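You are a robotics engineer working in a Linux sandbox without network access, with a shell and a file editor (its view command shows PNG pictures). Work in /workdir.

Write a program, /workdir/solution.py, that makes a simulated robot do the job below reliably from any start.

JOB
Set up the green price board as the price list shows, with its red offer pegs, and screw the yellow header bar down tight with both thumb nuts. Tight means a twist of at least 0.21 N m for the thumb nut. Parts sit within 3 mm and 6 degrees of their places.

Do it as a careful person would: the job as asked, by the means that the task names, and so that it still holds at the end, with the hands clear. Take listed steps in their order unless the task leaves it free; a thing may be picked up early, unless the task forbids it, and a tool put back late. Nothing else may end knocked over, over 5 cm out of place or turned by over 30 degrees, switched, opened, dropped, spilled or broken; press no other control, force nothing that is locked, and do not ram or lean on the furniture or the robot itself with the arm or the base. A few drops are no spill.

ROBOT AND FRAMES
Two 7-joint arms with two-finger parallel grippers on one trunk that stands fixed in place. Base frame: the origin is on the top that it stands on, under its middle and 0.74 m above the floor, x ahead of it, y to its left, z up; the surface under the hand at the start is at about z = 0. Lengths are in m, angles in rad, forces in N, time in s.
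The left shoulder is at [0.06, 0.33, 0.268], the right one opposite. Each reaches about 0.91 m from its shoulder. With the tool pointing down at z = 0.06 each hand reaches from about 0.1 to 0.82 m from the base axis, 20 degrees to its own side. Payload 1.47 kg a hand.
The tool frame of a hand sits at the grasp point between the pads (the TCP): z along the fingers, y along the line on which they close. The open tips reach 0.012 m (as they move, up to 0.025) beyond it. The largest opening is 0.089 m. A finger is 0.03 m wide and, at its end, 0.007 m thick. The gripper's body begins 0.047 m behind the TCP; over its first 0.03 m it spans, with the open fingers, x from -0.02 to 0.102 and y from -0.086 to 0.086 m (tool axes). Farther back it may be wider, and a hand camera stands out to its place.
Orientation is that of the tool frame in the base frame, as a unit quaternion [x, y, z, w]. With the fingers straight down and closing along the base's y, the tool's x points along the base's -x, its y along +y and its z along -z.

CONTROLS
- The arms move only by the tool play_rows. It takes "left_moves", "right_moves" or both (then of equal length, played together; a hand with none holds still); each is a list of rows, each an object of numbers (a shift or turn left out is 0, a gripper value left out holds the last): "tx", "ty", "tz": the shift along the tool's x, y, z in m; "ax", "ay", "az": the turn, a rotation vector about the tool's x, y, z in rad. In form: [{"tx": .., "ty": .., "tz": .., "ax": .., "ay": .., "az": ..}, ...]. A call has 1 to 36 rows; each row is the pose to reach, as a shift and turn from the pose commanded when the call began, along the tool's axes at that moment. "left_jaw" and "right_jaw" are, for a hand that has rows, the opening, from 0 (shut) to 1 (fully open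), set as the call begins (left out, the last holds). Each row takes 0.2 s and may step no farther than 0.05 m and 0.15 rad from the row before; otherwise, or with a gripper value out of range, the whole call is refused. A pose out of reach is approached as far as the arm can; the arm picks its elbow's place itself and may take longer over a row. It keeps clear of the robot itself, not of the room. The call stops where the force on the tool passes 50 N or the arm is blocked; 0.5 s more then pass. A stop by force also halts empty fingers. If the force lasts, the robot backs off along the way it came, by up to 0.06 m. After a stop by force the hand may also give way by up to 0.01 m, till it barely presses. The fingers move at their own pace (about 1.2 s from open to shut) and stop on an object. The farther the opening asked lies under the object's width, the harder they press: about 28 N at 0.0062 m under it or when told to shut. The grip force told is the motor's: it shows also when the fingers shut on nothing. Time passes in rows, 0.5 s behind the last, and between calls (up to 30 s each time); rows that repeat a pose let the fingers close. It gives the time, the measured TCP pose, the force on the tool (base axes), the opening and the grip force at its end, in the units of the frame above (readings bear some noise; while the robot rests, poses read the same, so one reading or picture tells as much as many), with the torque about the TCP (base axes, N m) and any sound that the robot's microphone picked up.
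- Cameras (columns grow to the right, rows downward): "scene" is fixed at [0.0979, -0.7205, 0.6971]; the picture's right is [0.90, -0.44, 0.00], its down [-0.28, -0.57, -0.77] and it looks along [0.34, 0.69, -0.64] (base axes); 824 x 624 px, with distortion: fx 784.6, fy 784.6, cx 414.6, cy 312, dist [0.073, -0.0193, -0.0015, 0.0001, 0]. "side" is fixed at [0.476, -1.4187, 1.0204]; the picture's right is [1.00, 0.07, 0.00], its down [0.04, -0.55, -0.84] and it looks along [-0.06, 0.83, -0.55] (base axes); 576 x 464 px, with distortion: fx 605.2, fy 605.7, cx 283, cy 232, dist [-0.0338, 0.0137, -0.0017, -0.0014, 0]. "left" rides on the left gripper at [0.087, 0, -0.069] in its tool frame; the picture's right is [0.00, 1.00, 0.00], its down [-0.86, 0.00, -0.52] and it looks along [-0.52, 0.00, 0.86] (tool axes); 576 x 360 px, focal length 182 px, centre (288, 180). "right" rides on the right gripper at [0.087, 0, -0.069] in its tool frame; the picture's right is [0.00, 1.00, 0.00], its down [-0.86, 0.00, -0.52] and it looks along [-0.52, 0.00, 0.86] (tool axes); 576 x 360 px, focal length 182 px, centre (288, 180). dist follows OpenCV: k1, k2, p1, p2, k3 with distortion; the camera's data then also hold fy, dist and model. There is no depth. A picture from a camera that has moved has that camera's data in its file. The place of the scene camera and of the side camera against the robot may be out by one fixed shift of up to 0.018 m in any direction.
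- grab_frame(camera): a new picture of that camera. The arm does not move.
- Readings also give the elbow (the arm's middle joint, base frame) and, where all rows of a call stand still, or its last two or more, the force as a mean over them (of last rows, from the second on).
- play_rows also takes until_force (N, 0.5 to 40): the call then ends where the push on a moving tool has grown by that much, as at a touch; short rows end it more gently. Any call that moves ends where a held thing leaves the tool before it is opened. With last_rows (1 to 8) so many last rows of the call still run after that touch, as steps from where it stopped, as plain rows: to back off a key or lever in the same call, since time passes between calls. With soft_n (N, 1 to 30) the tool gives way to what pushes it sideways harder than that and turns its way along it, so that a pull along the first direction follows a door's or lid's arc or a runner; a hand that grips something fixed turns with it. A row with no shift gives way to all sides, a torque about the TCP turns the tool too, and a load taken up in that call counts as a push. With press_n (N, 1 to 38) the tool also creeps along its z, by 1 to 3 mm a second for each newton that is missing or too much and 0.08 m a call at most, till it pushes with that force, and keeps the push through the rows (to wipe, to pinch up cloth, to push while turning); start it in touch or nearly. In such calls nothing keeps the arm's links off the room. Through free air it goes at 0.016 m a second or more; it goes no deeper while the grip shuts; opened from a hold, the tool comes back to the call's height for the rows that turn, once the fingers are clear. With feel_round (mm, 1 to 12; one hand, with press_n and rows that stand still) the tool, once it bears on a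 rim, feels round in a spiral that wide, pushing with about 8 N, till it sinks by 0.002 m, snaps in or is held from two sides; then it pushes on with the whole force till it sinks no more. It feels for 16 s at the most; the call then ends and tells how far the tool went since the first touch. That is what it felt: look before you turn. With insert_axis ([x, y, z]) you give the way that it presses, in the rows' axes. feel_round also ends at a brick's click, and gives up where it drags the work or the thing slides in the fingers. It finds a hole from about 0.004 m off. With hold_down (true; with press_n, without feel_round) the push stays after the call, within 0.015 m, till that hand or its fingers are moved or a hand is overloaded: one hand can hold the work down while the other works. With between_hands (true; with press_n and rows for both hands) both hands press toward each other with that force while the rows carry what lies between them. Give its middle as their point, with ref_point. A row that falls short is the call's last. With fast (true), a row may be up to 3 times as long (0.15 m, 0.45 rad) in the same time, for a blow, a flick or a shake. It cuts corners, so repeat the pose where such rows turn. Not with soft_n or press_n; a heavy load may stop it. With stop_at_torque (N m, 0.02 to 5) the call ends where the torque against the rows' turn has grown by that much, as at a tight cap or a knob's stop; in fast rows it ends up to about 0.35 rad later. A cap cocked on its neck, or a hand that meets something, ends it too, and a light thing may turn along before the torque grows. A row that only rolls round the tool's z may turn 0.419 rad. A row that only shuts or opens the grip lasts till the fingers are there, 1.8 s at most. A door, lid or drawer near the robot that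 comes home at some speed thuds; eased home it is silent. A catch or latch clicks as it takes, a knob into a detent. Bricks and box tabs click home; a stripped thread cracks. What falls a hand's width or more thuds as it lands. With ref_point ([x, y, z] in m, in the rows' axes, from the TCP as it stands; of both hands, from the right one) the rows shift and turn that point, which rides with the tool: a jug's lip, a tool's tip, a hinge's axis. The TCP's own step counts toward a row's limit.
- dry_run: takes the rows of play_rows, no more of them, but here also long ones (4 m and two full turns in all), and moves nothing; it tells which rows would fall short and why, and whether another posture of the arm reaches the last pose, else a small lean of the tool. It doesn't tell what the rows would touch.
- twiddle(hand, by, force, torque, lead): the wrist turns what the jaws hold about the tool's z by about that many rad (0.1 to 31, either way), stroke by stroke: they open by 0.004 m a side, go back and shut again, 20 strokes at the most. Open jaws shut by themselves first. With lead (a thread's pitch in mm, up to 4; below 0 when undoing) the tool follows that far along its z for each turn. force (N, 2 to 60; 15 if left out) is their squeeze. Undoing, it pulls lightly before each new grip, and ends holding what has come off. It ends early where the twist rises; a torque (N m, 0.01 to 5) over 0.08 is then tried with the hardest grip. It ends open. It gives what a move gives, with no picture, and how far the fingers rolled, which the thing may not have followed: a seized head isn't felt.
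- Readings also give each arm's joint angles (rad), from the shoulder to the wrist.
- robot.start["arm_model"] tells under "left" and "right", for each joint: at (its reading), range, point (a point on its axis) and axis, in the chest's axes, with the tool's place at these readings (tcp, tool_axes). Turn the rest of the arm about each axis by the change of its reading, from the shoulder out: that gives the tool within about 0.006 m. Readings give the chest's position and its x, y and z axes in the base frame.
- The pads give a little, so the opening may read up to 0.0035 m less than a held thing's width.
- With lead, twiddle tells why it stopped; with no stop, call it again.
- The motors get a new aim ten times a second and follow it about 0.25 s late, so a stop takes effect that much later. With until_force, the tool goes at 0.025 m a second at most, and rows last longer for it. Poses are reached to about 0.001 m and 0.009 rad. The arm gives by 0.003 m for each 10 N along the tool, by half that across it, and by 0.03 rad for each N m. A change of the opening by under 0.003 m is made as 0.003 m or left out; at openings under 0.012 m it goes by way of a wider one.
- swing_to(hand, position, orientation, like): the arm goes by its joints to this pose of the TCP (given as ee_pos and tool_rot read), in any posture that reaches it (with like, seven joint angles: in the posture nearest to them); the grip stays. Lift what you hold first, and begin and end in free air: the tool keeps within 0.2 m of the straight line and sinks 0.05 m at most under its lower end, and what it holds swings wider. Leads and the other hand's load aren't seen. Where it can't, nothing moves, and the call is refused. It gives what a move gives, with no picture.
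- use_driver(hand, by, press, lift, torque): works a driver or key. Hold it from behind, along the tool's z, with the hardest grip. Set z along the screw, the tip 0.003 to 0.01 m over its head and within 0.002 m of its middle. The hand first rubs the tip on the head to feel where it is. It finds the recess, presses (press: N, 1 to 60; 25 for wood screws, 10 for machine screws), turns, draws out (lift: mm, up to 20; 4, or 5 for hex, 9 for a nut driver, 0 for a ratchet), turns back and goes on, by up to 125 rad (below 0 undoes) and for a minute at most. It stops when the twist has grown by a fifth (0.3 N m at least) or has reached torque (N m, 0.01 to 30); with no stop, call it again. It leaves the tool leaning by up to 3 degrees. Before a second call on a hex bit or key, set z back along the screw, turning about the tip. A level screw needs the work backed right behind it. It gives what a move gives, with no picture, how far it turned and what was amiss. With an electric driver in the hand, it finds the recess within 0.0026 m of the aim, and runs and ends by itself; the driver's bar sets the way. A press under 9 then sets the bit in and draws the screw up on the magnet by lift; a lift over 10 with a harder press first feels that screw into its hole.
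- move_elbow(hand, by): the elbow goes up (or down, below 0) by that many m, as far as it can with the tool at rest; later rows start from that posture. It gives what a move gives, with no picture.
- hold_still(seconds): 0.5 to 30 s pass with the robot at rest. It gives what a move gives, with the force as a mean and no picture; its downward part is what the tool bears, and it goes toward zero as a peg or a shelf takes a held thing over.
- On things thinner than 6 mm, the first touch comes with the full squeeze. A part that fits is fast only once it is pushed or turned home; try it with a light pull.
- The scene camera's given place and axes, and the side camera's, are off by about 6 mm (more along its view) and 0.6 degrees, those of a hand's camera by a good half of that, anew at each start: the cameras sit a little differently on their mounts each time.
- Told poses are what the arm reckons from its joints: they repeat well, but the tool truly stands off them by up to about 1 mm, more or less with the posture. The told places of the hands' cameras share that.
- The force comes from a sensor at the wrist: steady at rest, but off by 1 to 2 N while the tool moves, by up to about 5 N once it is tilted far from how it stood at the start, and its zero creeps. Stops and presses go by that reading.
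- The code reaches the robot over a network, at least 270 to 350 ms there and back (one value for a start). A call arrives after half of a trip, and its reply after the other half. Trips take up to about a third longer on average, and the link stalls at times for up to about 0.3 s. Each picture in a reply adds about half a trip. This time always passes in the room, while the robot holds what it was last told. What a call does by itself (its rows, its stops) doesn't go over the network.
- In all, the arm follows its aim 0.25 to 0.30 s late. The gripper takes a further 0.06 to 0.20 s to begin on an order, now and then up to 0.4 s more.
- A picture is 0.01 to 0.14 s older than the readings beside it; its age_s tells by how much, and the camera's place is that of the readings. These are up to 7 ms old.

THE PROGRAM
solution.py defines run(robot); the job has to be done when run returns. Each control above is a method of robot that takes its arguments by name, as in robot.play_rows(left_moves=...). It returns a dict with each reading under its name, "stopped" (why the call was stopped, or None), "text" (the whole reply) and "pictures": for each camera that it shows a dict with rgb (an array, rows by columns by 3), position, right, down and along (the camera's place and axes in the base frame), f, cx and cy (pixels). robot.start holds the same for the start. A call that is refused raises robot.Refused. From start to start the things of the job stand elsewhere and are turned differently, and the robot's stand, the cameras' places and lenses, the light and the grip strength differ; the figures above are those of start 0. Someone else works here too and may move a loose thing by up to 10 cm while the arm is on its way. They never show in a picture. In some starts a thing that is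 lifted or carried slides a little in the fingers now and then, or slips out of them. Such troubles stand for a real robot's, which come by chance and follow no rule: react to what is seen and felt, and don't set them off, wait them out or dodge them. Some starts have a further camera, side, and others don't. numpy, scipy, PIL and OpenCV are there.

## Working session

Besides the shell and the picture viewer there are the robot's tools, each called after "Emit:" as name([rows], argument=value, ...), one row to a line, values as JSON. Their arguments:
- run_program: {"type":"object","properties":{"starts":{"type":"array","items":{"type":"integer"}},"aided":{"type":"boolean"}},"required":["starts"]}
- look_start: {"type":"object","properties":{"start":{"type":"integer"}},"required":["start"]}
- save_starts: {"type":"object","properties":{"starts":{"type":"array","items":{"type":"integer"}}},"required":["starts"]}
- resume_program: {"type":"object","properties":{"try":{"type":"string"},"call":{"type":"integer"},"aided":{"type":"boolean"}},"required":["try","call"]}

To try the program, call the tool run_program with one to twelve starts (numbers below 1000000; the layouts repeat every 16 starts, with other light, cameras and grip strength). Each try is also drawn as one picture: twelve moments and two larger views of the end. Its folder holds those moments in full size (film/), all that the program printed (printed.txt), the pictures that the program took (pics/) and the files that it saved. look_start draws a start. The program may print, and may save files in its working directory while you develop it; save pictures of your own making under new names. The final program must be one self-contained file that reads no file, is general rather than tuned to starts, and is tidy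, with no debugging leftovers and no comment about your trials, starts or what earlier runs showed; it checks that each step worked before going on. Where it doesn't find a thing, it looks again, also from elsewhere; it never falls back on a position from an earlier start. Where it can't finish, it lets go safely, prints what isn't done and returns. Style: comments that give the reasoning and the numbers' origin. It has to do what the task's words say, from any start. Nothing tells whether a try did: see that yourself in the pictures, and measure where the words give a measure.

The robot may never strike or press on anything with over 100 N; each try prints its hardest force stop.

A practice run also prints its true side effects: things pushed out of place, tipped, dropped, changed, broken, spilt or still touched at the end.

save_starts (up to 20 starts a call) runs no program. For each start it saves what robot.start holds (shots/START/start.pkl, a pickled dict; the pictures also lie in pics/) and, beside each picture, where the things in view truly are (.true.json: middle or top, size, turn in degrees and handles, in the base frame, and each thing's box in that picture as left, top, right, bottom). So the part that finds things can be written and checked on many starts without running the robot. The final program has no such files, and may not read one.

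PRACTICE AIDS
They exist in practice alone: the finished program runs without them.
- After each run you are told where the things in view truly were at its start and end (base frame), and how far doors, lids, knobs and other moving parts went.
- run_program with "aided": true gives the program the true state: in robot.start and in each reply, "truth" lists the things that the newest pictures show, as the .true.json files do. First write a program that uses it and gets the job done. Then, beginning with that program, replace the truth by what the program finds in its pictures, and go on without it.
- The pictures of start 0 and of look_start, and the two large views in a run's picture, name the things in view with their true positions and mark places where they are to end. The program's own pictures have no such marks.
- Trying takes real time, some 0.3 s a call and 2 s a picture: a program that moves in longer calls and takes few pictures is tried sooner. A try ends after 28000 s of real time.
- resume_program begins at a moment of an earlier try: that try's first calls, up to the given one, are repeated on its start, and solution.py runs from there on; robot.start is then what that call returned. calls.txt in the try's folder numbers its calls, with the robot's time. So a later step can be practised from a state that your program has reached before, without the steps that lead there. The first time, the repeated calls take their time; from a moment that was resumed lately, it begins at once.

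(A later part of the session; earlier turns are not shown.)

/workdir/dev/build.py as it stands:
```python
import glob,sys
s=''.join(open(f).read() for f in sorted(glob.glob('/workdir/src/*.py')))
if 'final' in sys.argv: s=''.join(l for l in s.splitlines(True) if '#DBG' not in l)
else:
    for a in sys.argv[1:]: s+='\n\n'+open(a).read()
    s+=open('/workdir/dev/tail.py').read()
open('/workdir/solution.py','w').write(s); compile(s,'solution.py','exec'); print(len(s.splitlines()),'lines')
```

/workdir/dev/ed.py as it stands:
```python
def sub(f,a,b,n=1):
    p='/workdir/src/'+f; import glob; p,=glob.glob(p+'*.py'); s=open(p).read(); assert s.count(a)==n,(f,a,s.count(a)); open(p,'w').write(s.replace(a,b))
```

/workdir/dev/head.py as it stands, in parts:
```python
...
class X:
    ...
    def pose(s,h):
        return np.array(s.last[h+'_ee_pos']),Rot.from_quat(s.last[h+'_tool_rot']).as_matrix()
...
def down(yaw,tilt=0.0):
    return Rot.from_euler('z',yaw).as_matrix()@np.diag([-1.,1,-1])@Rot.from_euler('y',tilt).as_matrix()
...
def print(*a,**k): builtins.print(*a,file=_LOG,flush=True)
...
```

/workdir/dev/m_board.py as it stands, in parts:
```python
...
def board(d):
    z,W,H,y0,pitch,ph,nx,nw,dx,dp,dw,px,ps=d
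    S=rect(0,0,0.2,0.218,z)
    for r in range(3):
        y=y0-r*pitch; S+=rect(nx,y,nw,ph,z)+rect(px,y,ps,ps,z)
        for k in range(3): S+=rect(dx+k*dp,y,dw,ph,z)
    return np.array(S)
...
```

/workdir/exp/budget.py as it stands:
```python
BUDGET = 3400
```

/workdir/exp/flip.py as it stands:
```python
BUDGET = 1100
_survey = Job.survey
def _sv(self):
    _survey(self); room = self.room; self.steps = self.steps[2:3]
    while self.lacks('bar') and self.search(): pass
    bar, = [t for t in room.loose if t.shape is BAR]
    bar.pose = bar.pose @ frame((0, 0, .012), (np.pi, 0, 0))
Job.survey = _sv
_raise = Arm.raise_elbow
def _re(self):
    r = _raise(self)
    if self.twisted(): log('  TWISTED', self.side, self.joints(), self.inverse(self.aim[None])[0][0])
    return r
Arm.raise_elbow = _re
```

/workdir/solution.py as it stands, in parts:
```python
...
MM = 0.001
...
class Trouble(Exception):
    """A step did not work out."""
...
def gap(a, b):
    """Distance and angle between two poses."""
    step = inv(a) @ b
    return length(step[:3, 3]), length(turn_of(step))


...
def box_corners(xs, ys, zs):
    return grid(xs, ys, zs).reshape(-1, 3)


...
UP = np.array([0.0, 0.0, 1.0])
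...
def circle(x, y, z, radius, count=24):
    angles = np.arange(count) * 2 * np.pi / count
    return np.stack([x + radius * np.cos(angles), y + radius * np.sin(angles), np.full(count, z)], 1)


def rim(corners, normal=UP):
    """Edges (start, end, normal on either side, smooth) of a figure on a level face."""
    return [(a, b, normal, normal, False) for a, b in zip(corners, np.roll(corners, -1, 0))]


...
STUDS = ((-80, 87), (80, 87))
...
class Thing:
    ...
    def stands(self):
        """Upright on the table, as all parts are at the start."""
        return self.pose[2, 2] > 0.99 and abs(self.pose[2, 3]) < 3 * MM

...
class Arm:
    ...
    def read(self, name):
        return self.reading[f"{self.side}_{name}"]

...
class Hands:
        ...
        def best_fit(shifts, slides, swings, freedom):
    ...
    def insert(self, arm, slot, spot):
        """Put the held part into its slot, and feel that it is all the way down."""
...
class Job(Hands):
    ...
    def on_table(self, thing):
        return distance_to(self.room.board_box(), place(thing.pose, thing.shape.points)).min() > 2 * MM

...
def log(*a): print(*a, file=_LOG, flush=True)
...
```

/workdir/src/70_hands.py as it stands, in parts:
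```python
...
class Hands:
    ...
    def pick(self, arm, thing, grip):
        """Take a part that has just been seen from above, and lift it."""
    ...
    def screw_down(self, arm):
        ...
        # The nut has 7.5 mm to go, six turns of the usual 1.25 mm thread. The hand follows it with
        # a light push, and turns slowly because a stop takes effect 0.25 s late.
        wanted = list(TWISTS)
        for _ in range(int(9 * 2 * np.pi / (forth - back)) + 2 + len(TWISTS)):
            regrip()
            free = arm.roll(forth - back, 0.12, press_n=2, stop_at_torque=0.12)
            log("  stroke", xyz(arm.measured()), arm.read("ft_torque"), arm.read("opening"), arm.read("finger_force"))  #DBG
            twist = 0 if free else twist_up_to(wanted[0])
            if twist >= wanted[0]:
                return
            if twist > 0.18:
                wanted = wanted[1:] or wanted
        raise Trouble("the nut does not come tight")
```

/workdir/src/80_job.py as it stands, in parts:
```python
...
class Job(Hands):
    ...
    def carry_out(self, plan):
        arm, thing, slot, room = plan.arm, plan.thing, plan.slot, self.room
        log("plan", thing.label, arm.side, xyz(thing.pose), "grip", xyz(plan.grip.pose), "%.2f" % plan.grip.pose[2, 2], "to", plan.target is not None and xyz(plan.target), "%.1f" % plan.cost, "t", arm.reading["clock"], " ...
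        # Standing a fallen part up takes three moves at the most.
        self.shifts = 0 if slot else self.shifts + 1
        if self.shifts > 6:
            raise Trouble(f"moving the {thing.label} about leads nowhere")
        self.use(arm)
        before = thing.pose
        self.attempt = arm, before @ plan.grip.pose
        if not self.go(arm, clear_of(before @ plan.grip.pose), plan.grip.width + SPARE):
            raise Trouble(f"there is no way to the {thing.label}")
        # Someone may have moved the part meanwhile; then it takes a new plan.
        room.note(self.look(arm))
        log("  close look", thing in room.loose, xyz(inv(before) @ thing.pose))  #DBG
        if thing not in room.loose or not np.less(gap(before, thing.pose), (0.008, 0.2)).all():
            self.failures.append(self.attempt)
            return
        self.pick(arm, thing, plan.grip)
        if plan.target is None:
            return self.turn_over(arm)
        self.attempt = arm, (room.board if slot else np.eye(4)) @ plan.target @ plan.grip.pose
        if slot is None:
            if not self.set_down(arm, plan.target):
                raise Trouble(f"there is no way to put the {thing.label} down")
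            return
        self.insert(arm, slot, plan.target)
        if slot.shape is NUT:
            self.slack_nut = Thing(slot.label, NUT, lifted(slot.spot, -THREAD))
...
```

```bash
cd /workdir; cat src/40_find.py src/45_fallen.py
```

```text
PRINT_CELL = 1.25 * MM


class Lettering:
    """The prints that one shape can bear, on the face whose pose in the shape's frame is given."""

    def __init__(self, face, columns, rows, labels, least, stray=4):
        self.face, self.window, self.labels, self.least = face, (rows, columns), list(labels) * 2, least
        self.stray = stray  # by how many cells the darkest spot may lie off the print's middle
        inks = {}
        for names, text in PRINTS.items():
            lines = [row.split("|")[1:-1] for row in text.strip().split("\n")]
            for name, art in zip(names, zip(*lines)):
                inks[name] = np.float32([[" .+#".index(mark) for mark in row] for row in art])
        papers = []
        # Each print is kept sharp and blurred; else a far 9 or 0 would look most like an 8.
        for blur, label in itertools.product((0.8, 1.6), labels):
            margins = [((size - part) // 2,) * 2 for size, part in zip(self.window, inks[label].shape)]
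            papers.append(-cv2.GaussianBlur(np.pad(inks[label], margins), (0, 0), blur))
        papers = np.reshape(papers, (len(papers), -1))
        self.papers = unit(papers - papers.mean(1, keepdims=True))

    def compare(self, view, mask, face, slack=1, scale=1.0):
        """The best matching print within slack cells of a face: correlation, label and shift."""
        rows, columns = (np.arange(size + 2 * slack) - (size - 1) / 2 - slack for size in self.window)
        cell = PRINT_CELL * scale
        uv = view.project(place(face, grid(-rows, columns, [0.0])[:, :, 0][..., [1, 0, 2]] * cell))
        patch, seen = pixels(view.smooth(cell, face[:3, 3]), uv), pixels(mask, uv, 0) > 0
        if seen[slack:-slack, slack:-slack].mean() < 0.7 or unit(view.eye - face[:3, 3]) @ face[:3, 2] < 0.3:
            return 0.0, None, np.zeros(3)
        patch = (patch - np.median(patch[seen])) * seen
        windows = np.lib.stride_tricks.sliding_window_view(patch, self.window).reshape(-1, self.papers.shape[1])
        spreads = np.einsum("ij,ij->i", windows, windows) - windows.sum(1) ** 2 / windows.shape[1]
        scores = windows @ self.papers.T / np.sqrt(np.maximum(spreads, 1))[:, None]
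        best, label = np.unravel_index(scores.argmax(), scores.shape)
        down, right = np.array(divmod(best, 2 * slack + 1)) - slack
        return scores.max(), self.labels[label], np.array([right, -down, 0]) * cell


# The fraction is the least correlation that counts: between those of true and of chance matches.
LETTERING = {NUMBER: Lettering(SLOPE, 18, 24, "0123456789", 0.88),
             NAME: Lettering(SLOPE, 42, 24, ("pine", "softener", "drink mix"), 0.78, stray=13),
             BAR: Lettering(frame((0, 0, 12 * MM)), 96, 20, ["bar"], 0.78)}


def freedom_of(shape):
    """How an upright part may move in a fit: a round one has no heading."""
    return ON_TABLE if shape in LETTERING else ON_TABLE[:5] + FIXED[5:]


def guess_block(view, mask, shape, point):
    """Turn a block about a spot of print until its face matches: correlation and pose."""
    lettering, pose = LETTERING[shape], flat(*point[:2])
    for yaws, slack in ((np.radians(np.arange(0, 360, 15)), lettering.stray), (np.radians([-8, -4, 0, 4, 8]), 1)):
        trials = [pose @ flat(0, 0, 0, yaw) for yaw in yaws]
        matches = [lettering.compare(view, mask, trial @ SLOPE, slack) for trial in trials]
        best = np.argmax([match[0] for match in matches])
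        score, _, shift = matches[best]
        pose = trials[best] @ frame(shift)
    return score, pose


def hue_contrast(view, mask, shape, pose):
    """For a peg or a nut: the redness or yellowness of its top, and how much less lies round it."""
    hue, radius = view.red if shape is PEG else view.yellow, shape.size[0] / 2 / MM
    top = place(pose, circle(0, 0, shape.size[2] / MM, radius - 3.5) * MM)
    middle = view.project(top).mean(0)
    outline = view.project(place(pose, shape.points[shape.showing(place(inv(pose), view.eye), True)]))
    around = middle + (outline - middle) * 1.15 + 2 * unit(outline - middle)
    if view.sample(mask, top, 0).mean() < 0.7:
        return 0.0, 0.0
    # Glare may bleach the top, but then not the side.
    inside = max(np.median(view.sample(hue, top)), np.percentile(pixels(hue, middle + (outline - middle) * 0.8), 70))
    return inside, inside - np.percentile(pixels(hue, around), 65)


def examine(view, mask, shape, pose):
    """Fit a shape near a pose and see what it is. None if it is not there."""
    if shape in LETTERING:
        found = fit([view], [mask], shape, pose, freedom_of(shape), (3, 2, 1.2))
        match, label, _ = LETTERING[shape].compare(view, mask, found.pose @ LETTERING[shape].face)
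        good = match > LETTERING[shape].least and match + found.support > 1.45
    else:
        found = fit([view], [mask], shape, pose, freedom_of(shape), (5, 3, 2, 1.2))
        label = "peg" if shape is PEG else "nut"
        inside, match = hue_contrast(view, mask, shape, found.pose)
        good = inside > 0.3 and match > 0.15 and found.support > 0.65 and match + found.support > 1.08
    if DEBUG: DEBUG(view, shape, label, found, match, good)  #DBG
    if good:
        return Thing(label, shape, found.pose, match + found.support, length(view.eye - found.pose[:3, 3]))


def spots(view, mask):
    """Where a picture has print, red discs and holes in yellow, seen as from above."""
    cell = 1.5 * MM
    points = grid(*[view.eye[k] + np.arange(-0.33, 0.33, cell) for k in (0, 1)], [0.02])[:, :, 0]
    usable = view.sample(mask, points, 0) * (length(points - view.eye) < min(0.45, 2 * view.eye[2]))
    grey, red, yellow = (view.sample(image, points) for image in (view.grey, view.red, view.yellow))

    def peaks(image, least, height):
        rays = points[(image == ndimage.maximum_filter(image, 13)) & (image * usable > least)] - view.eye
        return view.eye + rays * (height - view.eye[2]) / rays[:, 2:]

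    paper = cv2.morphologyEx(grey, cv2.MORPH_CLOSE, np.ones((6, 6), np.uint8))
    ink = np.clip((paper - grey) / (paper + 20) - 0.1, 0, 1) * usable
    ring = np.uint8(np.abs(length(grid(*[np.arange(-7, 8) * cell] * 2)) - 8.5 * MM) < 1.2 * MM)
    holes = ((1 - cv2.GaussianBlur(grey, (0, 0), 1.2) / (cv2.erode(grey, ring) + 1))
             * (cv2.erode(yellow, ring) > 0.2))
    return (peaks(cv2.GaussianBlur(ink, (0, 0), 4.5), 0.015, 26 * MM),
            peaks(cv2.GaussianBlur(red, (0, 0), 4), 0.3, 18 * MM), peaks(holes, 0.12, 14 * MM))


def find_parts(view, known, blockers, board):
    """The parts that stand on the table in a picture; known ones are looked for where they were."""
    mask = view.open_pixels(blockers)
    prints, reds, holes = spots(view, mask * view.open_pixels([board]))
    guesses = [(thing.shape, thing.pose) for thing in known]
    for point in prints:
        for shape in (NUMBER, NAME):
            score, pose = guess_block(view, mask, shape, point)
            guesses += [(shape, pose)] * int(score > LETTERING[shape].least - 0.12)
    guesses += [(PEG, flat(*point[:2])) for point in reds] + [(NUT, flat(*point[:2])) for point in holes]
    guesses += [(BAR, flat(*(a + b)[:2] / 2, 0, np.arctan2(*(b - a)[1::-1])))
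                for a, b in itertools.permutations(holes, 2) if abs(length(b - a) - 0.16) < 0.008]
    things = []
    found = filter(None, (examine(view, mask, shape, pose) for shape, pose in guesses))
    for thing in sorted(found, key=lambda each: -each.score):
        if not any(thing.overlaps(other) for other in things):
            things.append(thing)
    return things


def read_list(views, sheet):
    """What the list shows: (label, x, y in mm on the board) for each block and peg; None if unclear."""
    masks, wanted = [view.open_pixels() for view in views], []
    for list_y, y in zip(LIST_ROWS, ROWS):
        for shape, list_x, x in zip((NAME, NUMBER, NUMBER, NUMBER), (LIST_NAME_X,) + LIST_DIGIT_X, (NAME_X,) + DIGIT_X):
            # A tile is 41.5 mm high and a block's face 32.3 mm, and the print is scaled alike.
            face = sheet @ frame((list_x * MM, list_y * MM, 0))
            score, label, _ = max((LETTERING[shape].compare(view, mask, face, 2, 41.5 / 32.3)
                                   for view, mask in zip(views, masks)), key=lambda match: match[0])
            if score < 0.6:
                return None
            wanted.append((label, x, y))
        dot = place(sheet, circle(LIST_PEG_X, list_y, 0, 6) * MM)
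        reds = [np.median(view.sample(view.red, dot)) for view, mask in zip(views, masks)
                if view.sample(mask, dot, 0).all()]
        if not reds:
            return None
        wanted += [("peg", PEG_X, y)] * int(np.median(reds) > 0.25)
    return wanted


# --------------------------------------------------------------------------------------
# Finding a part that has fallen, and may lie any way round and on top of others
# --------------------------------------------------------------------------------------

# log(red / green) and log(green / blue), less those of the table; for vivid things, their paler spots.
TINTS = {"table": (0, 0), "board": (-0.6, -0.09), "number": (-0.19, -0.2), "pine": (-0.14, 0.03),
         "softener": (0, -0.5), "drink mix": (0.2, 0.5), "peg": (0.7, -0.08), "nut": (0.05, 1.0), "bar": (0.05, 1.0)}
LOOK_ALIKES = ({"nut", "bar", "drink mix"}, {"bar", "peg"})  # brass in the shade, and red print
SURE = 0.7  # true poses get 0.7 to 0.95 of their edges matched, and chance ones up to 0.65


def evidence(view, room, label):
    """1 where a picture has a part's colour, -1 where it has another, 0 where known things interfere."""
    def kind(name):
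        return name if name in TINTS else "number"

    alike = {kind(label)}.union(*(group for group in LOOK_ALIKES if label in group))
    tints = view.tint - room.table_tint(view)
    misses = {name: length(tints - tint) for name, tint in TINTS.items()}
    others = np.min([miss for name, miss in misses.items() if name not in alike], 0)
    signs = np.clip((others - misses[kind(label)]) / 0.06, -1, 1).astype(np.float32)
    signs[(view.grey < 25) & (signs < 0) & (view.green < 0)] = 0  # too dark to have a colour
    signs = cv2.morphologyEx(signs, cv2.MORPH_CLOSE, np.ones((4, 4), np.uint8))
    for thing in room.parts():
        covered = np.zeros(signs.shape, np.uint8)
        view.paint(covered, place(thing.pose, thing.shape.points))
        covered = cv2.dilate(covered, np.ones((3, 3), np.uint8)) > 0
        signs[covered] = np.maximum(signs[covered], 0) * (kind(thing.label) not in alike)
    return signs * view.open_pixels([sheet_box(room.sheet)])


def likely_poses(shape, filled, point, count=10):
    """Unlike poses near a point that keep a shape within the space that the pictures allow."""
    chance, cell = np.random.default_rng(0), 2 * MM
    steps = np.arange(-1, 1, cell / (shape.size[0] + 0.02)) * (shape.size[0] + 0.02)
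    heights = np.arange(-0.01, 0.1, cell)
    volume = ndimage.gaussian_filter(filled(grid(point[0] + steps, point[1] + steps, heights)), 0.8)
    origin = np.array([point[0] + steps[0], point[1] + steps[0], heights[0]])
    probes = shape.points[chance.permutation(len(shape.points))[:60]] - shape.middle
    probes -= MM * np.sign(probes)

    def merit(turns, middles):
        cells = (probes @ turns.as_matrix().transpose(0, 2, 1) + middles[:, None] - origin) / cell
        values = ndimage.map_coordinates(volume, np.moveaxis(cells, 2, 0), order=0, cval=-1)
        # Of two poses that fit alike, the lower one is the likelier.
        return values.mean(1) - 3 * middles[:, 2]

    turns = Rotation.from_quat(chance.normal(size=(20000, 4)))
    middles = point + chance.normal(size=(20000, 3)) * (0.2 * shape.size[0], 0.2 * shape.size[0], 4 * MM)
    best = np.argsort(-merit(turns, middles))[:120]
    turns, middles = turns[best], middles[best]
    for spread in np.geomspace(4 * MM, 0.7 * MM, 8):
        parents = np.repeat(np.arange(120), 40)
        nudges = chance.normal(size=(len(parents), 6)) * spread * (np.arange(len(parents)) % 40 > 0)[:, None]
        turns = turns[parents] * Rotation.from_rotvec(nudges[:, 3:] / (length(shape.size) - shape.size) / 1.2)
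        middles = middles[parents] + nudges[:, :3]
        merits = merit(turns, middles).reshape(120, 40)
        best = np.arange(120) * 40 + merits.argmax(1)
        turns, middles = turns[best], middles[best]
    poses, axes = [], slice(0 if shape in LETTERING else 2, 3)
    for k in np.argsort(-merits.max(1)):
        pose = frame(middles[k], turns[k].as_rotvec()) @ frame(-shape.middle)
        if len(poses) < count and all(np.abs(pose - other)[:3, axes].max() > 0.3 for other in poses):
            poses.append(pose)
    return poses


def rival_poses(shape, pose, floors):
    """Poses that take up nearly the same space as a given one: turned over, or come to rest."""
    turns = Rotation.create_group("O" if shape is NUMBER else "D4" if shape is NAME else "D2", "X")
    poses = [pose @ frame(shape.middle, turn) @ frame(-shape.middle) for turn in turns.as_rotvec()]
    x, y, _ = place(pose, shape.middle)
    level = pose[:3, np.abs(pose[2, :3]).argmin()]
    for floor, rest in itertools.product(floors, rests(shape)):
        count = 4 if shape in LETTERING else 1 if abs(rest[2, 2]) > 0.9 else 8
        yaws = np.arctan2(level[1], level[0]) + np.arange(count) * 2 * np.pi / count
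        poses += [flat(x, y, floor, yaw) @ rest for yaw in yaws]
    return poses


def best_pose(views, masks, lost, filled, fits):
    """Of several fits, the one that explains most: edges, colour and print."""
    shape, most = lost.shape, max(each.count for each in fits) + 1

    def merit(match):
        inner = place(match.pose, shape.middle + 0.9 * (shape.points - shape.middle))
        # Where nothing else tells, a part is the way up that it was.
        total = ((match.support - 0.4) * match.count / most + 0.3 * filled(inner).mean()
                 + 0.03 * match.pose[:3, 2] @ lost.pose[:3, 2])
        if shape in LETTERING:
            prints = [LETTERING[shape].compare(view, mask, match.pose @ LETTERING[shape].face, 2)
                      for view, mask in zip(views, masks)]
            scores = [score * (label == lost.label) for score, label, _ in prints if label]
            total += 0.4 * (max(scores) - 0.5) if scores else 0
        return total

    return max(sorted(fits, key=lambda each: -each.support)[:20], key=merit)


def find_fallen(views, room, lost):
    """The best match for a lost part within 25 cm of where it was; its score is its edges' support.

    Colour tells which space it may take up in all pictures at once, and edges tell the rest.
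    """
    shape, maps = lost.shape, [evidence(view, room, lost.label) for view in views]
    masks = [view.open_pixels([sheet_box(room.sheet)]) for view in views]
    # The board counts as solid up to the floors of its pockets.
    solids = [Box(room.board, BOARD.size / 2 * (1, 1, 0) + UP * POCKET_FLOOR)] + [each.box() for each in room.parts()]

    def filled(points):
        signs = np.array([view.sample(signs, points, 0) for view, signs in zip(views, maps)])
        share = (signs.sum(0) + np.minimum(signs, 0).sum(0)) / np.maximum(np.abs(signs).sum(0), 3)
        share, hopeful = np.where(points[..., 2] < -MM, -1, np.maximum(share, -1)), share > -1
        for box in solids:
            share[hopeful] = np.where(distance_to(box, points[hopeful]) < -3 * MM, -1, share[hopeful])
        return share

    def settle(poses):
        return [fit(views, masks, shape, pose, ANY_WAY, (4, 3, 2, 1.2)) for pose in poses]

    steps, (x, y, _) = np.arange(-0.25, 0.25, 4 * MM), lost.middle()
    points = grid(x + steps, y + steps, np.arange(2 * MM, 0.075, 4 * MM))
    bulk = ndimage.gaussian_filter(np.maximum(filled(points), 0), 1.6, mode="constant")
    peaks = (bulk == ndimage.maximum_filter(bulk, 9 if shape is not BAR else 41)) & (bulk > 0.15)
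    points, bulk = points[peaks], bulk[peaks]
    # Near places come first, and those where something tall stood before come last.
    bulk *= np.exp(-length(points - (x, y, 0)) / 0.2) / (1 + 2 * (room.height_at(points) > 0.08))
    best = Thing(lost.label, shape, lost.pose)
    for peak in points[np.argsort(-bulk)[:4]]:
        floors = (POCKET_FLOOR, BOARD_TOP) if distance_to(room.board_box(), peak * (1, 1, 0)) < 0 else (0,)
        fits = settle(likely_poses(shape, filled, peak))
        for _ in range(2):
            match = best_pose(views, masks, lost, filled, fits)
            fits += settle(rival_poses(shape, match.pose, floors))
            if gap(match.pose, best_pose(views, masks, lost, filled, fits).pose)[0] < 2 * MM:
                break
        match = best_pose(views, masks, lost, filled, fits)
        if match.support > best.score and filled(place(match.pose, shape.middle[None]))[0] > -0.5:
            best = Thing(lost.label, shape, squared(shape, match.pose), match.support)
        if best.score > SURE:
            break
    return best


def squared(shape, pose):
    """A pose rid of small errors if it stands on the table; a round part's with its y axis level."""
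    if Thing(None, shape, pose).stands():
        return flat(*place(pose, shape.middle)[:2], 0, yaw_of(pose) * (shape in LETTERING))
    if shape in LETTERING:
        return pose
    axis = pose[:3, 2]
    level = unit(np.cross(UP, axis + (1e-6, 0, 0)))
    return from_axes(pose[:3, 3], [np.cross(level, axis), level, axis])


def in_place(views, room, thing):
    """Whether the upper face of a part on the board shows within 3 mm of its place, and rightly printed."""
    lid, masks = LIDS[thing.shape], [room.mask_for(view, thing) for view in views]
    freedom = ANY_WAY if thing.shape in LETTERING else ANY_WAY[:3] + FIXED[3:]
    found = fit(views, masks, lid, thing.pose, freedom, (4, 3, 2, 1.2))
    miss = length(place(found.pose, lid.points) - place(thing.pose, lid.points)).max()
    score, label = 1, thing.label
    if thing.shape in LETTERING:
        lettering = LETTERING[thing.shape]
        score, label, _ = max((lettering.compare(view, mask, found.pose @ lettering.face, 2)
                               for view, mask in zip(views, masks)), key=lambda match: match[0])
    log("  check", thing.label, "s%.2f n%d d%.1f" % (found.support, found.count, miss * 1000), label, "%.2f" % score)  #DBG
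    return found.support > 0.55 and miss < 3 * MM and score > 0.6 and (label == thing.label or score < 0.88)
```

```bash
cd /workdir; python - <<'E'
import sys,re; sys.path.insert(0,'/workdir/dev')
from ed import sub
sub('10','import contextlib\n','''"""Set up the price board as the price list shows, and screw its header bar down.

Only the two hand cameras are used: they can be brought close, and be calibrated on the board.

1. Survey: find the board and the list, read the list, and find the parts and what else stands about.
2. Work through the list's steps: name and number blocks, offer pegs, header bar, thumb nuts. Each
   part is seen again just before it is taken, measured in the hand over its place, put in by feel,
   and checked in pictures once its step is through. The nuts are turned till the wrist feels
   enough twist.
3. A part that was moved or has slipped is looked for, stood up or turned over if need be, and
   taken again.
"""

import contextlib
''')
sub('80','''        except Trouble as trouble:
            print(f"Trouble: {trouble}.")
''','''        except Exception as trouble:  # of whatever kind, since the hands have to end empty and clear
            print(f"Trouble: {trouble}.")
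            if not isinstance(trouble, Trouble): log(_tb.format_exc())  #DBG
''')
sub('80','''        strays = [thing for thing in self.room.loose if not self.on_table(thing)]
''','''        strays = [thing for thing in self.room.loose if not thing.stands() and not self.on_table(thing)]
''')
sub('50','''        try:
            self.reading = self.robot.play_rows(**{f"{self.side}_moves": rows}, **options)
        except self.robot.Refused as refusal:
            raise Trouble(f"a move was refused: {refusal}")
''','''        self.reading = self.robot.play_rows(**{f"{self.side}_moves": rows}, **options)
''')
E
python dev/build.py final; awk 'length>120 {print FILENAME": "FNR": "length}' solution.py; grep -n -i -E "start [0-9]|trial|run [0-9]|debug|log\(" solution.py
```

```text
2218 lines
solution.py: 209: 122
solution.py: 1267: 121
solution.py: 1605: 121
solution.py: 1608: 123
solution.py: 1857: 125
336:        self.tint = np.log(np.dstack([r + 6, g + 6]) / np.dstack([g + 6, b + 6]))
473:        trials = grid(*[np.arange(low, high, step) for (low, high), step in zip(ranges, steps)])
474:        scores = np.zeros(trials.shape[:3])
475:        for k, yaw in enumerate(trials[0, 0, :, 2]):
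476:            spots = (trials[:, :, k] * (1, 1, 0))[:, :, None] + place(flat(0, 0, 0, yaw), points)
478:        x, y, yaw = best = trials[np.unravel_index(scores.argmax(), scores.shape)]
673:        trials = [pose @ flat(0, 0, 0, yaw) for yaw in yaws]
674:        matches = [lettering.compare(view, mask, trial @ SLOPE, slack) for trial in trials]
677:        pose = trials[best] @ frame(shift)
775:# log(red / green) and log(green / blue), less those of the table; for vivid things, their paler spots.
```

```bash
cd /workdir; for n in 209 1267 1605 1608 1857; do sed -n "$((n-1)),$((n+1))p" solution.py; echo ---; done
```

```text
BAR = Shape((196, 30, 12), prism(oblong(0, 0, 0, 196, 30), oblong(0, 0, 12, 196, 30))
            + sum((rim(circle(x, 0, 12, 4.6, 16)) + rim(circle(x, 0, 0, 4.6, 16), -UP) for x, _ in STUDS), []), spacing=3)

---
                and not any(new.overlaps(other) for other in self.loose)]
            if same and (not old.stands() or old.seen_from < 0.8 * distance and gap(old.pose, same[0].pose)[0] < 8 * MM):
                found = [new for new in found if new not in same]
---
        else:
            slid, swung = (best_fit((-0.005, 0, 0.005), (0, 0.005, 0.01), swings, (0.01, 0.001, 0.01, 0.003, give, 0.01))
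                           for swings, give in (([0], 0.01), ((-0.3, -0.15, 0.15, 0.3), 0.2)))
---
        slide = held.pose[2, 3] - slid.pose[2, 3]
        if swung.support > max(found.support, slid.support) + 0.15 and swung.pose[:3, 2] @ held.pose[:3, 2] < np.cos(0.05):
            found = swung
---
        """Look from one more place, near the board but away from the earlier ones. False if none is left."""
        places, middle = box_corners(np.arange(0.16, 0.75, 0.08), np.arange(-0.56, 0.6, 0.08), [0.2]), self.room.board[:3, 3]
        fresh = length(places[:, None, :2] - np.array(self.searched)[:, :2]).min(1)
---
```

```bash
cd /workdir; python - <<'E'
import sys,re; sys.path.insert(0,'/workdir/dev')
from ed import sub
sub('20','''            + sum((rim(circle(x, 0, 12, 4.6, 16)) + rim(circle(x, 0, 0, 4.6, 16), -UP) for x, _ in STUDS), []), spacing=3)
''','''            + sum((rim(circle(x, 0, 12, 4.6, 16)) + rim(circle(x, 0, 0, 4.6, 16), -UP) for x, _ in STUDS), []),
            spacing=3)
''')
sub('60','''            if same and (not old.stands() or old.seen_from < 0.8 * distance and gap(old.pose, same[0].pose)[0] < 8 * MM):
''','''            # What was learnt from nearer by, or about a fallen part from all round, is kept.
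            if same and (not old.stands()
                         or old.seen_from < 0.8 * distance and gap(old.pose, same[0].pose)[0] < 8 * MM):
''')
sub('70','''            slid, swung = (best_fit((-0.005, 0, 0.005), (0, 0.005, 0.01), swings, (0.01, 0.001, 0.01, 0.003, give, 0.01))
''','''            slid, swung = (best_fit((-0.005, 0, 0.005), (0, 0.005, 0.01), swings,
                                    (0.01, 0.001, 0.01, 0.003, give, 0.01))
''')
sub('70','''        slide = held.pose[2, 3] - slid.pose[2, 3]
        if swung.support > max(found.support, slid.support) + 0.15 and swung.pose[:3, 2] @ held.pose[:3, 2] < np.cos(0.05):
''','''        slide, tilted = held.pose[2, 3] - slid.pose[2, 3], swung.pose[:3, 2] @ held.pose[:3, 2] < np.cos(0.05)
        if tilted and swung.support > max(found.support, slid.support) + 0.15:
''')
sub('80','''        places, middle = box_corners(np.arange(0.16, 0.75, 0.08), np.arange(-0.56, 0.6, 0.08), [0.2]), self.room.board[:3, 3]
''','''        places = box_corners(np.arange(0.16, 0.75, 0.08), np.arange(-0.56, 0.6, 0.08), [0.2])
        middle = self.room.board[:3, 3]
''')
for f in ('30_view','40_find'):
    p=f'/workdir/src/{f}.py'; s=open(p).read()
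    s=re.sub(r'\btrials\b','candidates',s); s=re.sub(r'\btrial\b','each',s); open(p,'w').write(s)
E
python dev/build.py final; awk 'length>120 {print FILENAME": "FNR": "length}' solution.py; grep -n candidates solution.py; python dev/t_synth.py 0 3; python dev/build.py exp/flip.py
```

```text
2223 lines
474:        candidates = grid(*[np.arange(low, high, step) for (low, high), step in zip(ranges, steps)])
475:        scores = np.zeros(candidates.shape[:3])
476:        for k, yaw in enumerate(candidates[0, 0, :, 2]):
477:            spots = (candidates[:, :, k] * (1, 1, 0))[:, :, None] + place(flat(0, 0, 0, yaw), points)
479:        x, y, yaw = best = candidates[np.unravel_index(scores.argmax(), scores.shape)]
674:        candidates = [pose @ flat(0, 0, 0, yaw) for yaw in yaws]
675:        matches = [lettering.compare(view, mask, each @ SLOPE, slack) for each in candidates]
678:        pose = candidates[best] @ frame(shift)
0 OK  [] shifts 3 strokes [5.4, 4.9] [] 0 39s
1 OK  [] shifts 6 strokes [4.5, 5.1] [] 0 83s
2 OK  [] shifts 4 strokes [5.4, 5.4] [] 0 55s
2304 lines
```

Emit:
run_program(starts=[10,14])

```text
start 10: the program ran to its end; ended at 860 s after 349 calls; force stops 0; side effects: none; picture: runs/037_start10/film.png
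truly, at the start (base frame, m): price board middle [0.346, -0.056, 0.023], turned -93.0 degrees; pine name block middle [0.339, -0.222, 0.016], turned -77.0 degrees; number one block middle [0.399, 0.161, 0.016], turned -92.0 degrees; number two block middle [0.19, 0.118, 0.016], turned -116.0 degrees; number zero block middle [0.465, 0.08, 0.016], turned -77.0 degrees; offer peg middle [0.612, -0.304, 0.012], turned 4.0 degrees; softener name block middle [0.403, -0.255, 0.016], turned -112.0 degrees; number one block middle [0.334, 0.087, 0.016], turned -100.0 degrees; number seven block middle [0.149, -0.034, 0.016], turned -109.0 degrees; number five block middle [0.472, 0.138, 0.016], turned -80.0 degrees; drink mix name block middle [0.252, -0.265, 0.016], turned -83.0 degrees; number three block middle [0.343, 0.232, 0.016], turned -94.0 degrees; number four block middle [0.397, 0.099, 0.016], turned -106.0 degrees; number nine block middle [0.251, 0.182, 0.016], turned -79.0 degrees; offer peg middle [0.337, -0.288, 0.012], turned 169.0 degrees; header bar middle [0.241, -0.401, 0.006], turned -163.0 degrees
truly, at the end (base frame, m): price board middle [0.346, -0.056, 0.023], turned -93.0 degrees; pine name block middle [0.339, -0.222, 0.016], turned -77.0 degrees; number one block middle [0.399, 0.161, 0.016], turned -92.0 degrees; number two block middle [0.19, 0.118, 0.016], turned -116.0 degrees; number zero block middle [0.465, 0.08, 0.016], turned -77.0 degrees; offer peg middle [0.612, -0.304, 0.012], turned 4.0 degrees; softener name block middle [0.403, -0.255, 0.016], turned -112.0 degrees; number one block middle [0.334, 0.087, 0.016], turned -100.0 degrees; number seven block middle [0.149, -0.034, 0.016], turned -109.0 degrees; number five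 block middle [0.472, 0.138, 0.016], turned -80.0 degrees; drink mix name block middle [0.252, -0.265, 0.016], turned -83.0 degrees; number three block middle [0.343, 0.232, 0.016], turned -94.0 degrees; number four block middle [0.397, 0.099, 0.016], turned -106.0 degrees; number nine block middle [0.251, 0.182, 0.016], turned -79.0 degrees; offer peg middle [0.337, -0.288, 0.012], turned 169.0 degrees; header bar middle [0.128, 0.099, 0.015], turned -45.0 degrees
Trouble: the fingers do not fit round the bar.
Trouble: the fingers do not fit round the bar.
Trouble: moving the bar about leads nowhere.
Trouble: moving the bar about leads nowhere.
Trouble: moving the bar about leads nowhere.
Trouble: moving the bar about leads nowhere.
Trouble: moving the bar about leads nowhere.
Trouble: moving the bar about leads nowhere.
Trouble: moving the bar about leads nowhere.
Trouble: moving the bar about leads nowhere.
Trouble: moving the bar about leads nowhere.
Trouble: moving the bar about leads nowhere.
Trouble: moving the bar about leads nowhere.
Trouble: moving the bar about leads nowhere.
Trouble: moving the bar about leads nowhere.
Trouble: moving the bar about leads nowhere.
Not done: bar

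start 14: the program ran to its end; ended at 627 s after 253 calls; force stops 0; side effects: none; picture: runs/037_start14/film.png
truly, at the start (base frame, m): price board middle [0.391, -0.005, 0.023], turned -93.0 degrees; pine name block middle [0.338, -0.161, 0.016], turned -101.0 degrees; number one block middle [0.424, 0.24, 0.016], turned -96.0 degrees; number two block middle [0.255, 0.347, 0.016], turned -53.0 degrees; number zero block middle [0.461, 0.187, 0.016], turned -61.0 degrees; offer peg middle [0.227, -0.151, 0.012], turned 163.0 degrees; softener name block middle [0.404, -0.204, 0.016], turned -98.0 degrees; number one block middle [0.409, 0.131, 0.016], turned -100.0 degrees; number seven block middle [0.311, 0.182, 0.016], turned -112.0 degrees; number five block middle [0.484, 0.286, 0.016], turned -72.0 degrees; drink mix name block middle [0.159, -0.057, 0.016], turned -84.0 degrees; number three block middle [0.331, 0.338, 0.016], turned -96.0 degrees; number four block middle [0.366, 0.179, 0.016], turned -103.0 degrees; number nine block middle [0.197, 0.11, 0.016], turned -92.0 degrees; offer peg middle [0.105, -0.076, 0.012], turned -146.0 degrees; header bar middle [0.475, -0.247, 0.006], turned -99.0 degrees
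truly, at the end (base frame, m): price board middle [0.391, -0.005, 0.023], turned -93.0 degrees; pine name block middle [0.338, -0.161, 0.016], turned -101.0 degrees; number one block middle [0.424, 0.24, 0.016], turned -96.0 degrees; number two block middle [0.255, 0.347, 0.016], turned -53.0 degrees; number zero block middle [0.461, 0.187, 0.016], turned -61.0 degrees; offer peg middle [0.227, -0.151, 0.012], turned 163.0 degrees; softener name block middle [0.404, -0.204, 0.016], turned -98.0 degrees; number one block middle [0.409, 0.131, 0.016], turned -100.0 degrees; number seven block middle [0.311, 0.182, 0.016], turned -112.0 degrees; number five block middle [0.484, 0.286, 0.016], turned -72.0 degrees; drink mix name block middle [0.159, -0.057, 0.016], turned -84.0 degrees; number three block middle [0.331, 0.338, 0.016], turned -96.0 degrees; number four block middle [0.366, 0.179, 0.016], turned -103.0 degrees; number nine block middle [0.197, 0.11, 0.016], turned -92.0 degrees; offer peg middle [0.105, -0.076, 0.012], turned -146.0 degrees; header bar middle [0.478, -0.009, 0.024], turned -93.0 degrees
The board is set up and both nuts are tight.
```

```bash
cd /workdir; grep -v -E "no route|crowded|TWIST|twist" runs/037_start10/log.txt | cut -c1-250 | tail -n +4 | head -50; echo; grep -v -E "no route|crowded|dry run" runs/037_start14/log.txt | cut -c1-200 | tail -n +4 | head -30
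```

```text
plan bar right [240.9, -403.4, 12.0, 17.5] grip [-60.0, -0.0, -16.3, -180.0] 1.00 to False 6.2 t 117.3 SHIFT -1.0>9.0
#16  close look True [-0.4, 1.9, -0.0, -0.0]
  grip 0.0299 [0.3, 0.3, -0.1, 0.4]
  meeting 2.3 [360.0, -4.2, 284.2, -0.0] [ 0.   0.7 -0.7] [ 1. -0.  0.]
  passed True 0.0119 [0.2, -0.7, -0.3] [0.24, -0.06, 0.04] [-0.2, 0.3, -0.7, -0.1] None [ 0.9 -0.3 -0.4  2.3  0.8  0.8  0. ] [ 0.  -0.5  0.4  2.5  1.1  1.1 -0.1]
  set down [0.1, 0.1, -1.3, 0.0]
#17#18#19#20hunt bar [128.  98.   0.] 4 0.91 [124.1, 92.1, 14.9, 139.6] [ 0. -1. -0.] True
plan bar left [124.1, 92.1, 14.9, 139.6] grip [60.0, -22.5, 6.0, -0.0] -0.00 to False 5.3 t 338.4 SHIFT -0.0>9.0
#21  close look True [-0.0, -0.0, 0.7, 0.0]
  grip 0.0119 [-0.4, 0.2, 0.0, 0.1]
  meeting 2.4 [360.0, 4.2, 275.8, 180.0] [-0.  -0.7  0.7] [ 1. -0.  0.]
  passed True 0.0299 [0.6, 2.0, -1.1] [0.06, 0.02, 0.1] [-0.1, -0.4, -0.1, -0.0] None [ 0.9 -0.7 -0.2  2.7  0.7  0.7  0.3] [ 0.7 -0.4 -0.1  2.5  0.9  0.8  0.1]
  set down [0.3, -0.1, 0.2, -0.0]
#23#24#25hunt bar [128.  98.   0.] 4 0.84 [127.7, 98.9, 12.0, -89.9] [-0.  0. -1.] True
plan bar left [127.7, 98.9, 12.0, -89.9] grip [-60.0, -0.0, -16.3, -180.0] 1.00 to False 6.4 t 539.0 SHIFT -1.0>9.0
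#26  close look True [0.0, 0.0, 0.0, -0.0]
TROUBLE Blocked the fingers do not fit round the bar [127.5, 39.0, 93.7, 89.8]
plan bar right [127.7, 98.9, 12.0, -89.9] grip [-60.0, -0.0, -16.3, 0.0] 1.00 to False 7.5 t 521.9 SHIFT -1.0>9.0
#27  close look True [0.1, -0.4, -0.0, 0.0]
TROUBLE Blocked the fingers do not fit round the bar [128.1, 38.3, 93.1, -90.1]
plan bar left [127.3, 99.0, 12.0, -90.0] grip [-0.0, 0.0, -16.8, 180.0] 1.00 to [368.0, 302.0, 12.0, -0.0] 44.5 t 602.8 SHIFT -1.0>-1.0
#28  close look True [0.0, 0.0, 0.0, -0.0]
  grip 0.0299 [-0.0, 0.3, 0.2, -0.0]
  set down [0.9, 0.0, 0.0, -0.0]
plan bar left [368.0, 302.0, 12.0, -0.0] grip [60.0, -0.0, -16.3, -180.0] 1.00 to False 5.0 t 673.7 SHIFT -1.0>9.0
#29  close look True [0.3, -0.2, -0.0, 0.1]
  grip 0.0299 [-0.0, -0.2, 0.1, -0.1]
  meeting 2.4 [360.0, 4.2, 284.2, -0.0] [-0.  -0.7 -0.7] [ 1. -0.  0.]
  passed True 0.0119 [0.8, 2.1, -1.0] [0.04, 0.13, 0.19] [-1.0, 0.1, 0.1, -0.1] None [ 0.8 -0.6 -0.1  2.6  0.8  0.7  0.2] [ 0.5 -0.4  0.   2.5  0.9  0.9  0. ]
  set down [-0.2, 0.4, 0.3, -0.1]
#31#32#33hunt bar [128.  98.   0.] 4 0.81 [117.7, 100.0, 14.7, -16.5] [-0.  1. -0.] True
plan bar left [117.7, 100.0, 14.7, -16.5] grip [-60.0, 22.5, 6.0, 28.9] 0.00 to False 5.3 t 825.1 SHIFT -0.0>9.0
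TROUBLE Trouble moving the bar about leads nowhere [83.6, 176.1, 219.9, -150.0]
plan bar right [117.7, 100.0, 14.7, -16.5] grip [-60.0, 22.5, 6.0, -180.0] 0.00 to False 6.1 t 808.7 SHIFT -0.0>9.0
TROUBLE Trouble moving the bar about leads nowhere None
plan bar right [117.7, 100.0, 14.7, -16.5] grip [-60.0, 22.5, 6.0, -180.0] 0.00 to False 6.1 t 808.7 SHIFT -0.0>9.0
TROUBLE Trouble moving the bar about leads nowhere None
plan bar right [117.7, 100.0, 14.7, -16.5] grip [-60.0, 22.5, 6.0, -180.0] 0.00 to False 6.1 t 808.7 SHIFT -0.0>9.0
TROUBLE Trouble moving the bar about leads nowhere None
plan bar right [117.7, 100.0, 14.7, -16.5] grip [-60.0, 22.5, 6.0, -180.0] 0.00 to False 6.1 t 808.7 SHIFT -0.0>9.0
TROUBLE Trouble moving the bar about leads nowhere None
plan bar right [117.7, 100.0, 14.7, -16.5] grip [-60.0, 22.5, 6.0, -180.0] 0.00 to False 6.1 t 808.7 SHIFT -0.0>9.0
TROUBLE Trouble moving the bar about leads nowhere None
plan bar right [117.7, 100.0, 14.7, -16.5] grip [-60.0, 22.5, 6.0, -180.0] 0.00 to False 6.1 t 808.7 SHIFT -0.0>9.0
TROUBLE Trouble moving the bar about leads nowhere None
plan bar right [117.7, 100.0, 14.7, -16.5] grip [-60.0, 22.5, 6.0, -180.0] 0.00 to False 6.1 t 808.7 SHIFT -0.0>9.0
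TROUBLE Trouble moving the bar about leads nowhere None
plan bar right [117.7, 100.0, 14.7, -16.5] grip [-60.0, 22.5, 6.0, -180.0] 0.00 to False 6.1 t 808.7 SHIFT -0.0>9.0
TROUBLE Trouble moving the bar about leads nowhere None
plan bar right [117.7, 100.0, 14.7, -16.5] grip [-60.0, 22.5, 6.0, -180.0] 0.00 to False 6.1 t 808.7 SHIFT -0.0>9.0

plan bar right [475.7, -247.4, 12.0, 80.6] grip [60.0, -0.0, -16.3, -180.0] 1.00 to False 17.0 t 108.8 SHIFT -1.0>9.0
#14  close look True [0.0, 1.1, 0.0, -0.1]
  grip 0.03 [-0.2, 0.2, -0.4, -0.2]
  meeting 2.4 [360.0, -4.2, 284.2, -0.0] [ 0.   0.7 -0.7] [ 1. -0.  0.]
  passed True 0.0122 [0.1, -0.4, 0.1] [0.02, 0.05, -0.16] [-0.0, -0.0, -0.2, 0.0] None [ 0.6 -0.6  0.1  2.6  0.9  0.8  0.1] [ 0.2 -0.5  0.3  2.5  1.   1.  -0.1]
  set down [-0.1, -0.7, -0.3, 0.2]
#15#16#17  TWISTED right [-1.8  0.5  2.9  2.8 -0.2  0.8 -1.4] [ 1.1 -0.5  0.   2.8 -0.   0.8 -1.5]
#18  TWISTED right [-3.1  1.   2.7  2.3 -0.4  1.7  2.1] [-0.8 -0.8  0.   2.3  0.   1.6  1.6]
  UNTWIST right [-3.   1.   2.7  2.3 -0.4  1.7  2.1] [-0.8 -0.8  0.   2.3  0.   1.6  1.6]
  untwisted [-0.8 -0.8  0.   2.3  0.   1.6  1.6] [-0.1, -0.1, -0.2, -0.3] None
#19hunt bar [236.   2.   0.] 5 0.93 [241.7, 0.4, 15.6, 89.8] [ 0. -1.  0.] True
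plan bar right [241.7, 0.4, 15.6, 89.8] grip [60.0, -22.5, 6.0, 151.1] -0.00 to False 4.6 t 351.6 SHIFT 0.0>9.0
#20  close look True [0.0, 0.0, 0.0, 0.0]
  grip 0.0122 [0.5, 0.2, -0.3, 0.2]
  meeting 2.3 [360.0, -4.2, 275.8, -0.0] [0.  0.7 0.7] [ 1. -0.  0.]
  passed True 0.03 [0.2, 0.6, 0.1] [-0.1, 0.04, -0.07] [-0.0, -0.8, -0.2, -0.1] None [ 0.8 -0.3 -0.3  2.3  0.8  0.8 -0. ] [ 0.2 -0.5  0.3  2.5  1.   1.  -0.1]
  set down [0.3, -0.0, -0.2, 0.1]
  TWISTED right [-1.6 -0.5  2.6  1.8  0.3  1.   2.4] [1.1 0.4 0.  1.8 0.  0.9 2.6]
#21  TWISTED right [-3.   1.   2.7  2.3 -0.4  1.7  2.1] [-0.8 -0.8  0.   2.3  0.   1.6  1.6]
  UNTWIST right [-3.   1.   2.7  2.3 -0.4  1.8  2.1] [-0.8 -0.8  0.   2.3  0.   1.6  1.6]
  untwisted [-0.8 -0.8  0.   2.3  0.   1.6  1.6] [0.1, 0.6, 0.1, -0.3] None
  TWISTED right [-1.7 -0.6  2.8  1.5  0.2  1.1  1.6] [1.2 0.5 0.  1.5 0.  1.1 1.7]
#22  TWISTED right [-3.   1.   2.7  2.3 -0.4  1.7  2.1] [-0.8 -0.8  0.   2.3  0.   1.6  1.6]
  UNTWIST right [-3.   1.   2.7  2.3 -0.4  1.7  2.1] [-0.8 -0.8  0.   2.3 -0.   1.6  1.6]
  untwisted [-0.8 -0.8  0.   2.3  0.   1.6  1.6] [-0.2, -0.0, 0.1, -0.1] None
#23#24hunt bar [248. 158.   0.] 4 0.92 [247.5, 156.1, 0.0, -89.9] [-0.  0.  1.] True
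plan bar right [247.4, 155.8, 0.0, -90.1] grip [0.0, 0.0, 28.0, -0.0] -1.00 to [0.0, 87.0, 18.0, -0.0] 16.7 t 525.5 
#25  close look True [-0.2, 0.2, -0.0, 0.1]
  grip 0.03 [0.3, -0.4, -0.2, 0.1]
#26  board [1.2, -0.7, -0.0, -0.3] 1.00 500 ['1.00']
```

```bash
cd /workdir; python - <<'E'
import sys,re; sys.path.insert(0,'/workdir/dev')
from ed import sub
sub('80','''        # Standing a fallen part up takes three moves at the most.
        self.shifts = 0 if slot else self.shifts + 1
        if self.shifts > 6:
            raise''','''        # Standing a fallen part up takes four moves at the most, or twice that if its pose was misread.
        if slot is None and self.shifts >= 8:
            raise''')
sub('80','''        self.pick(arm, thing, plan.grip)
''','''        self.pick(arm, thing, plan.grip)
        self.shifts = 0 if slot else self.shifts + 1
''')
sub('70','''            if twist >= wanted[0]:
                return
''','''            if twist >= wanted[0]:
                print(f"A thumb nut is tightened to {twist:.2f} N m.")
                return
''')
E
echo "BUDGET = 2600" > exp/budget.py; cp -r src dev/src_bak_0650; python dev/build.py exp/budget.py
```

```text
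2292 lines
```

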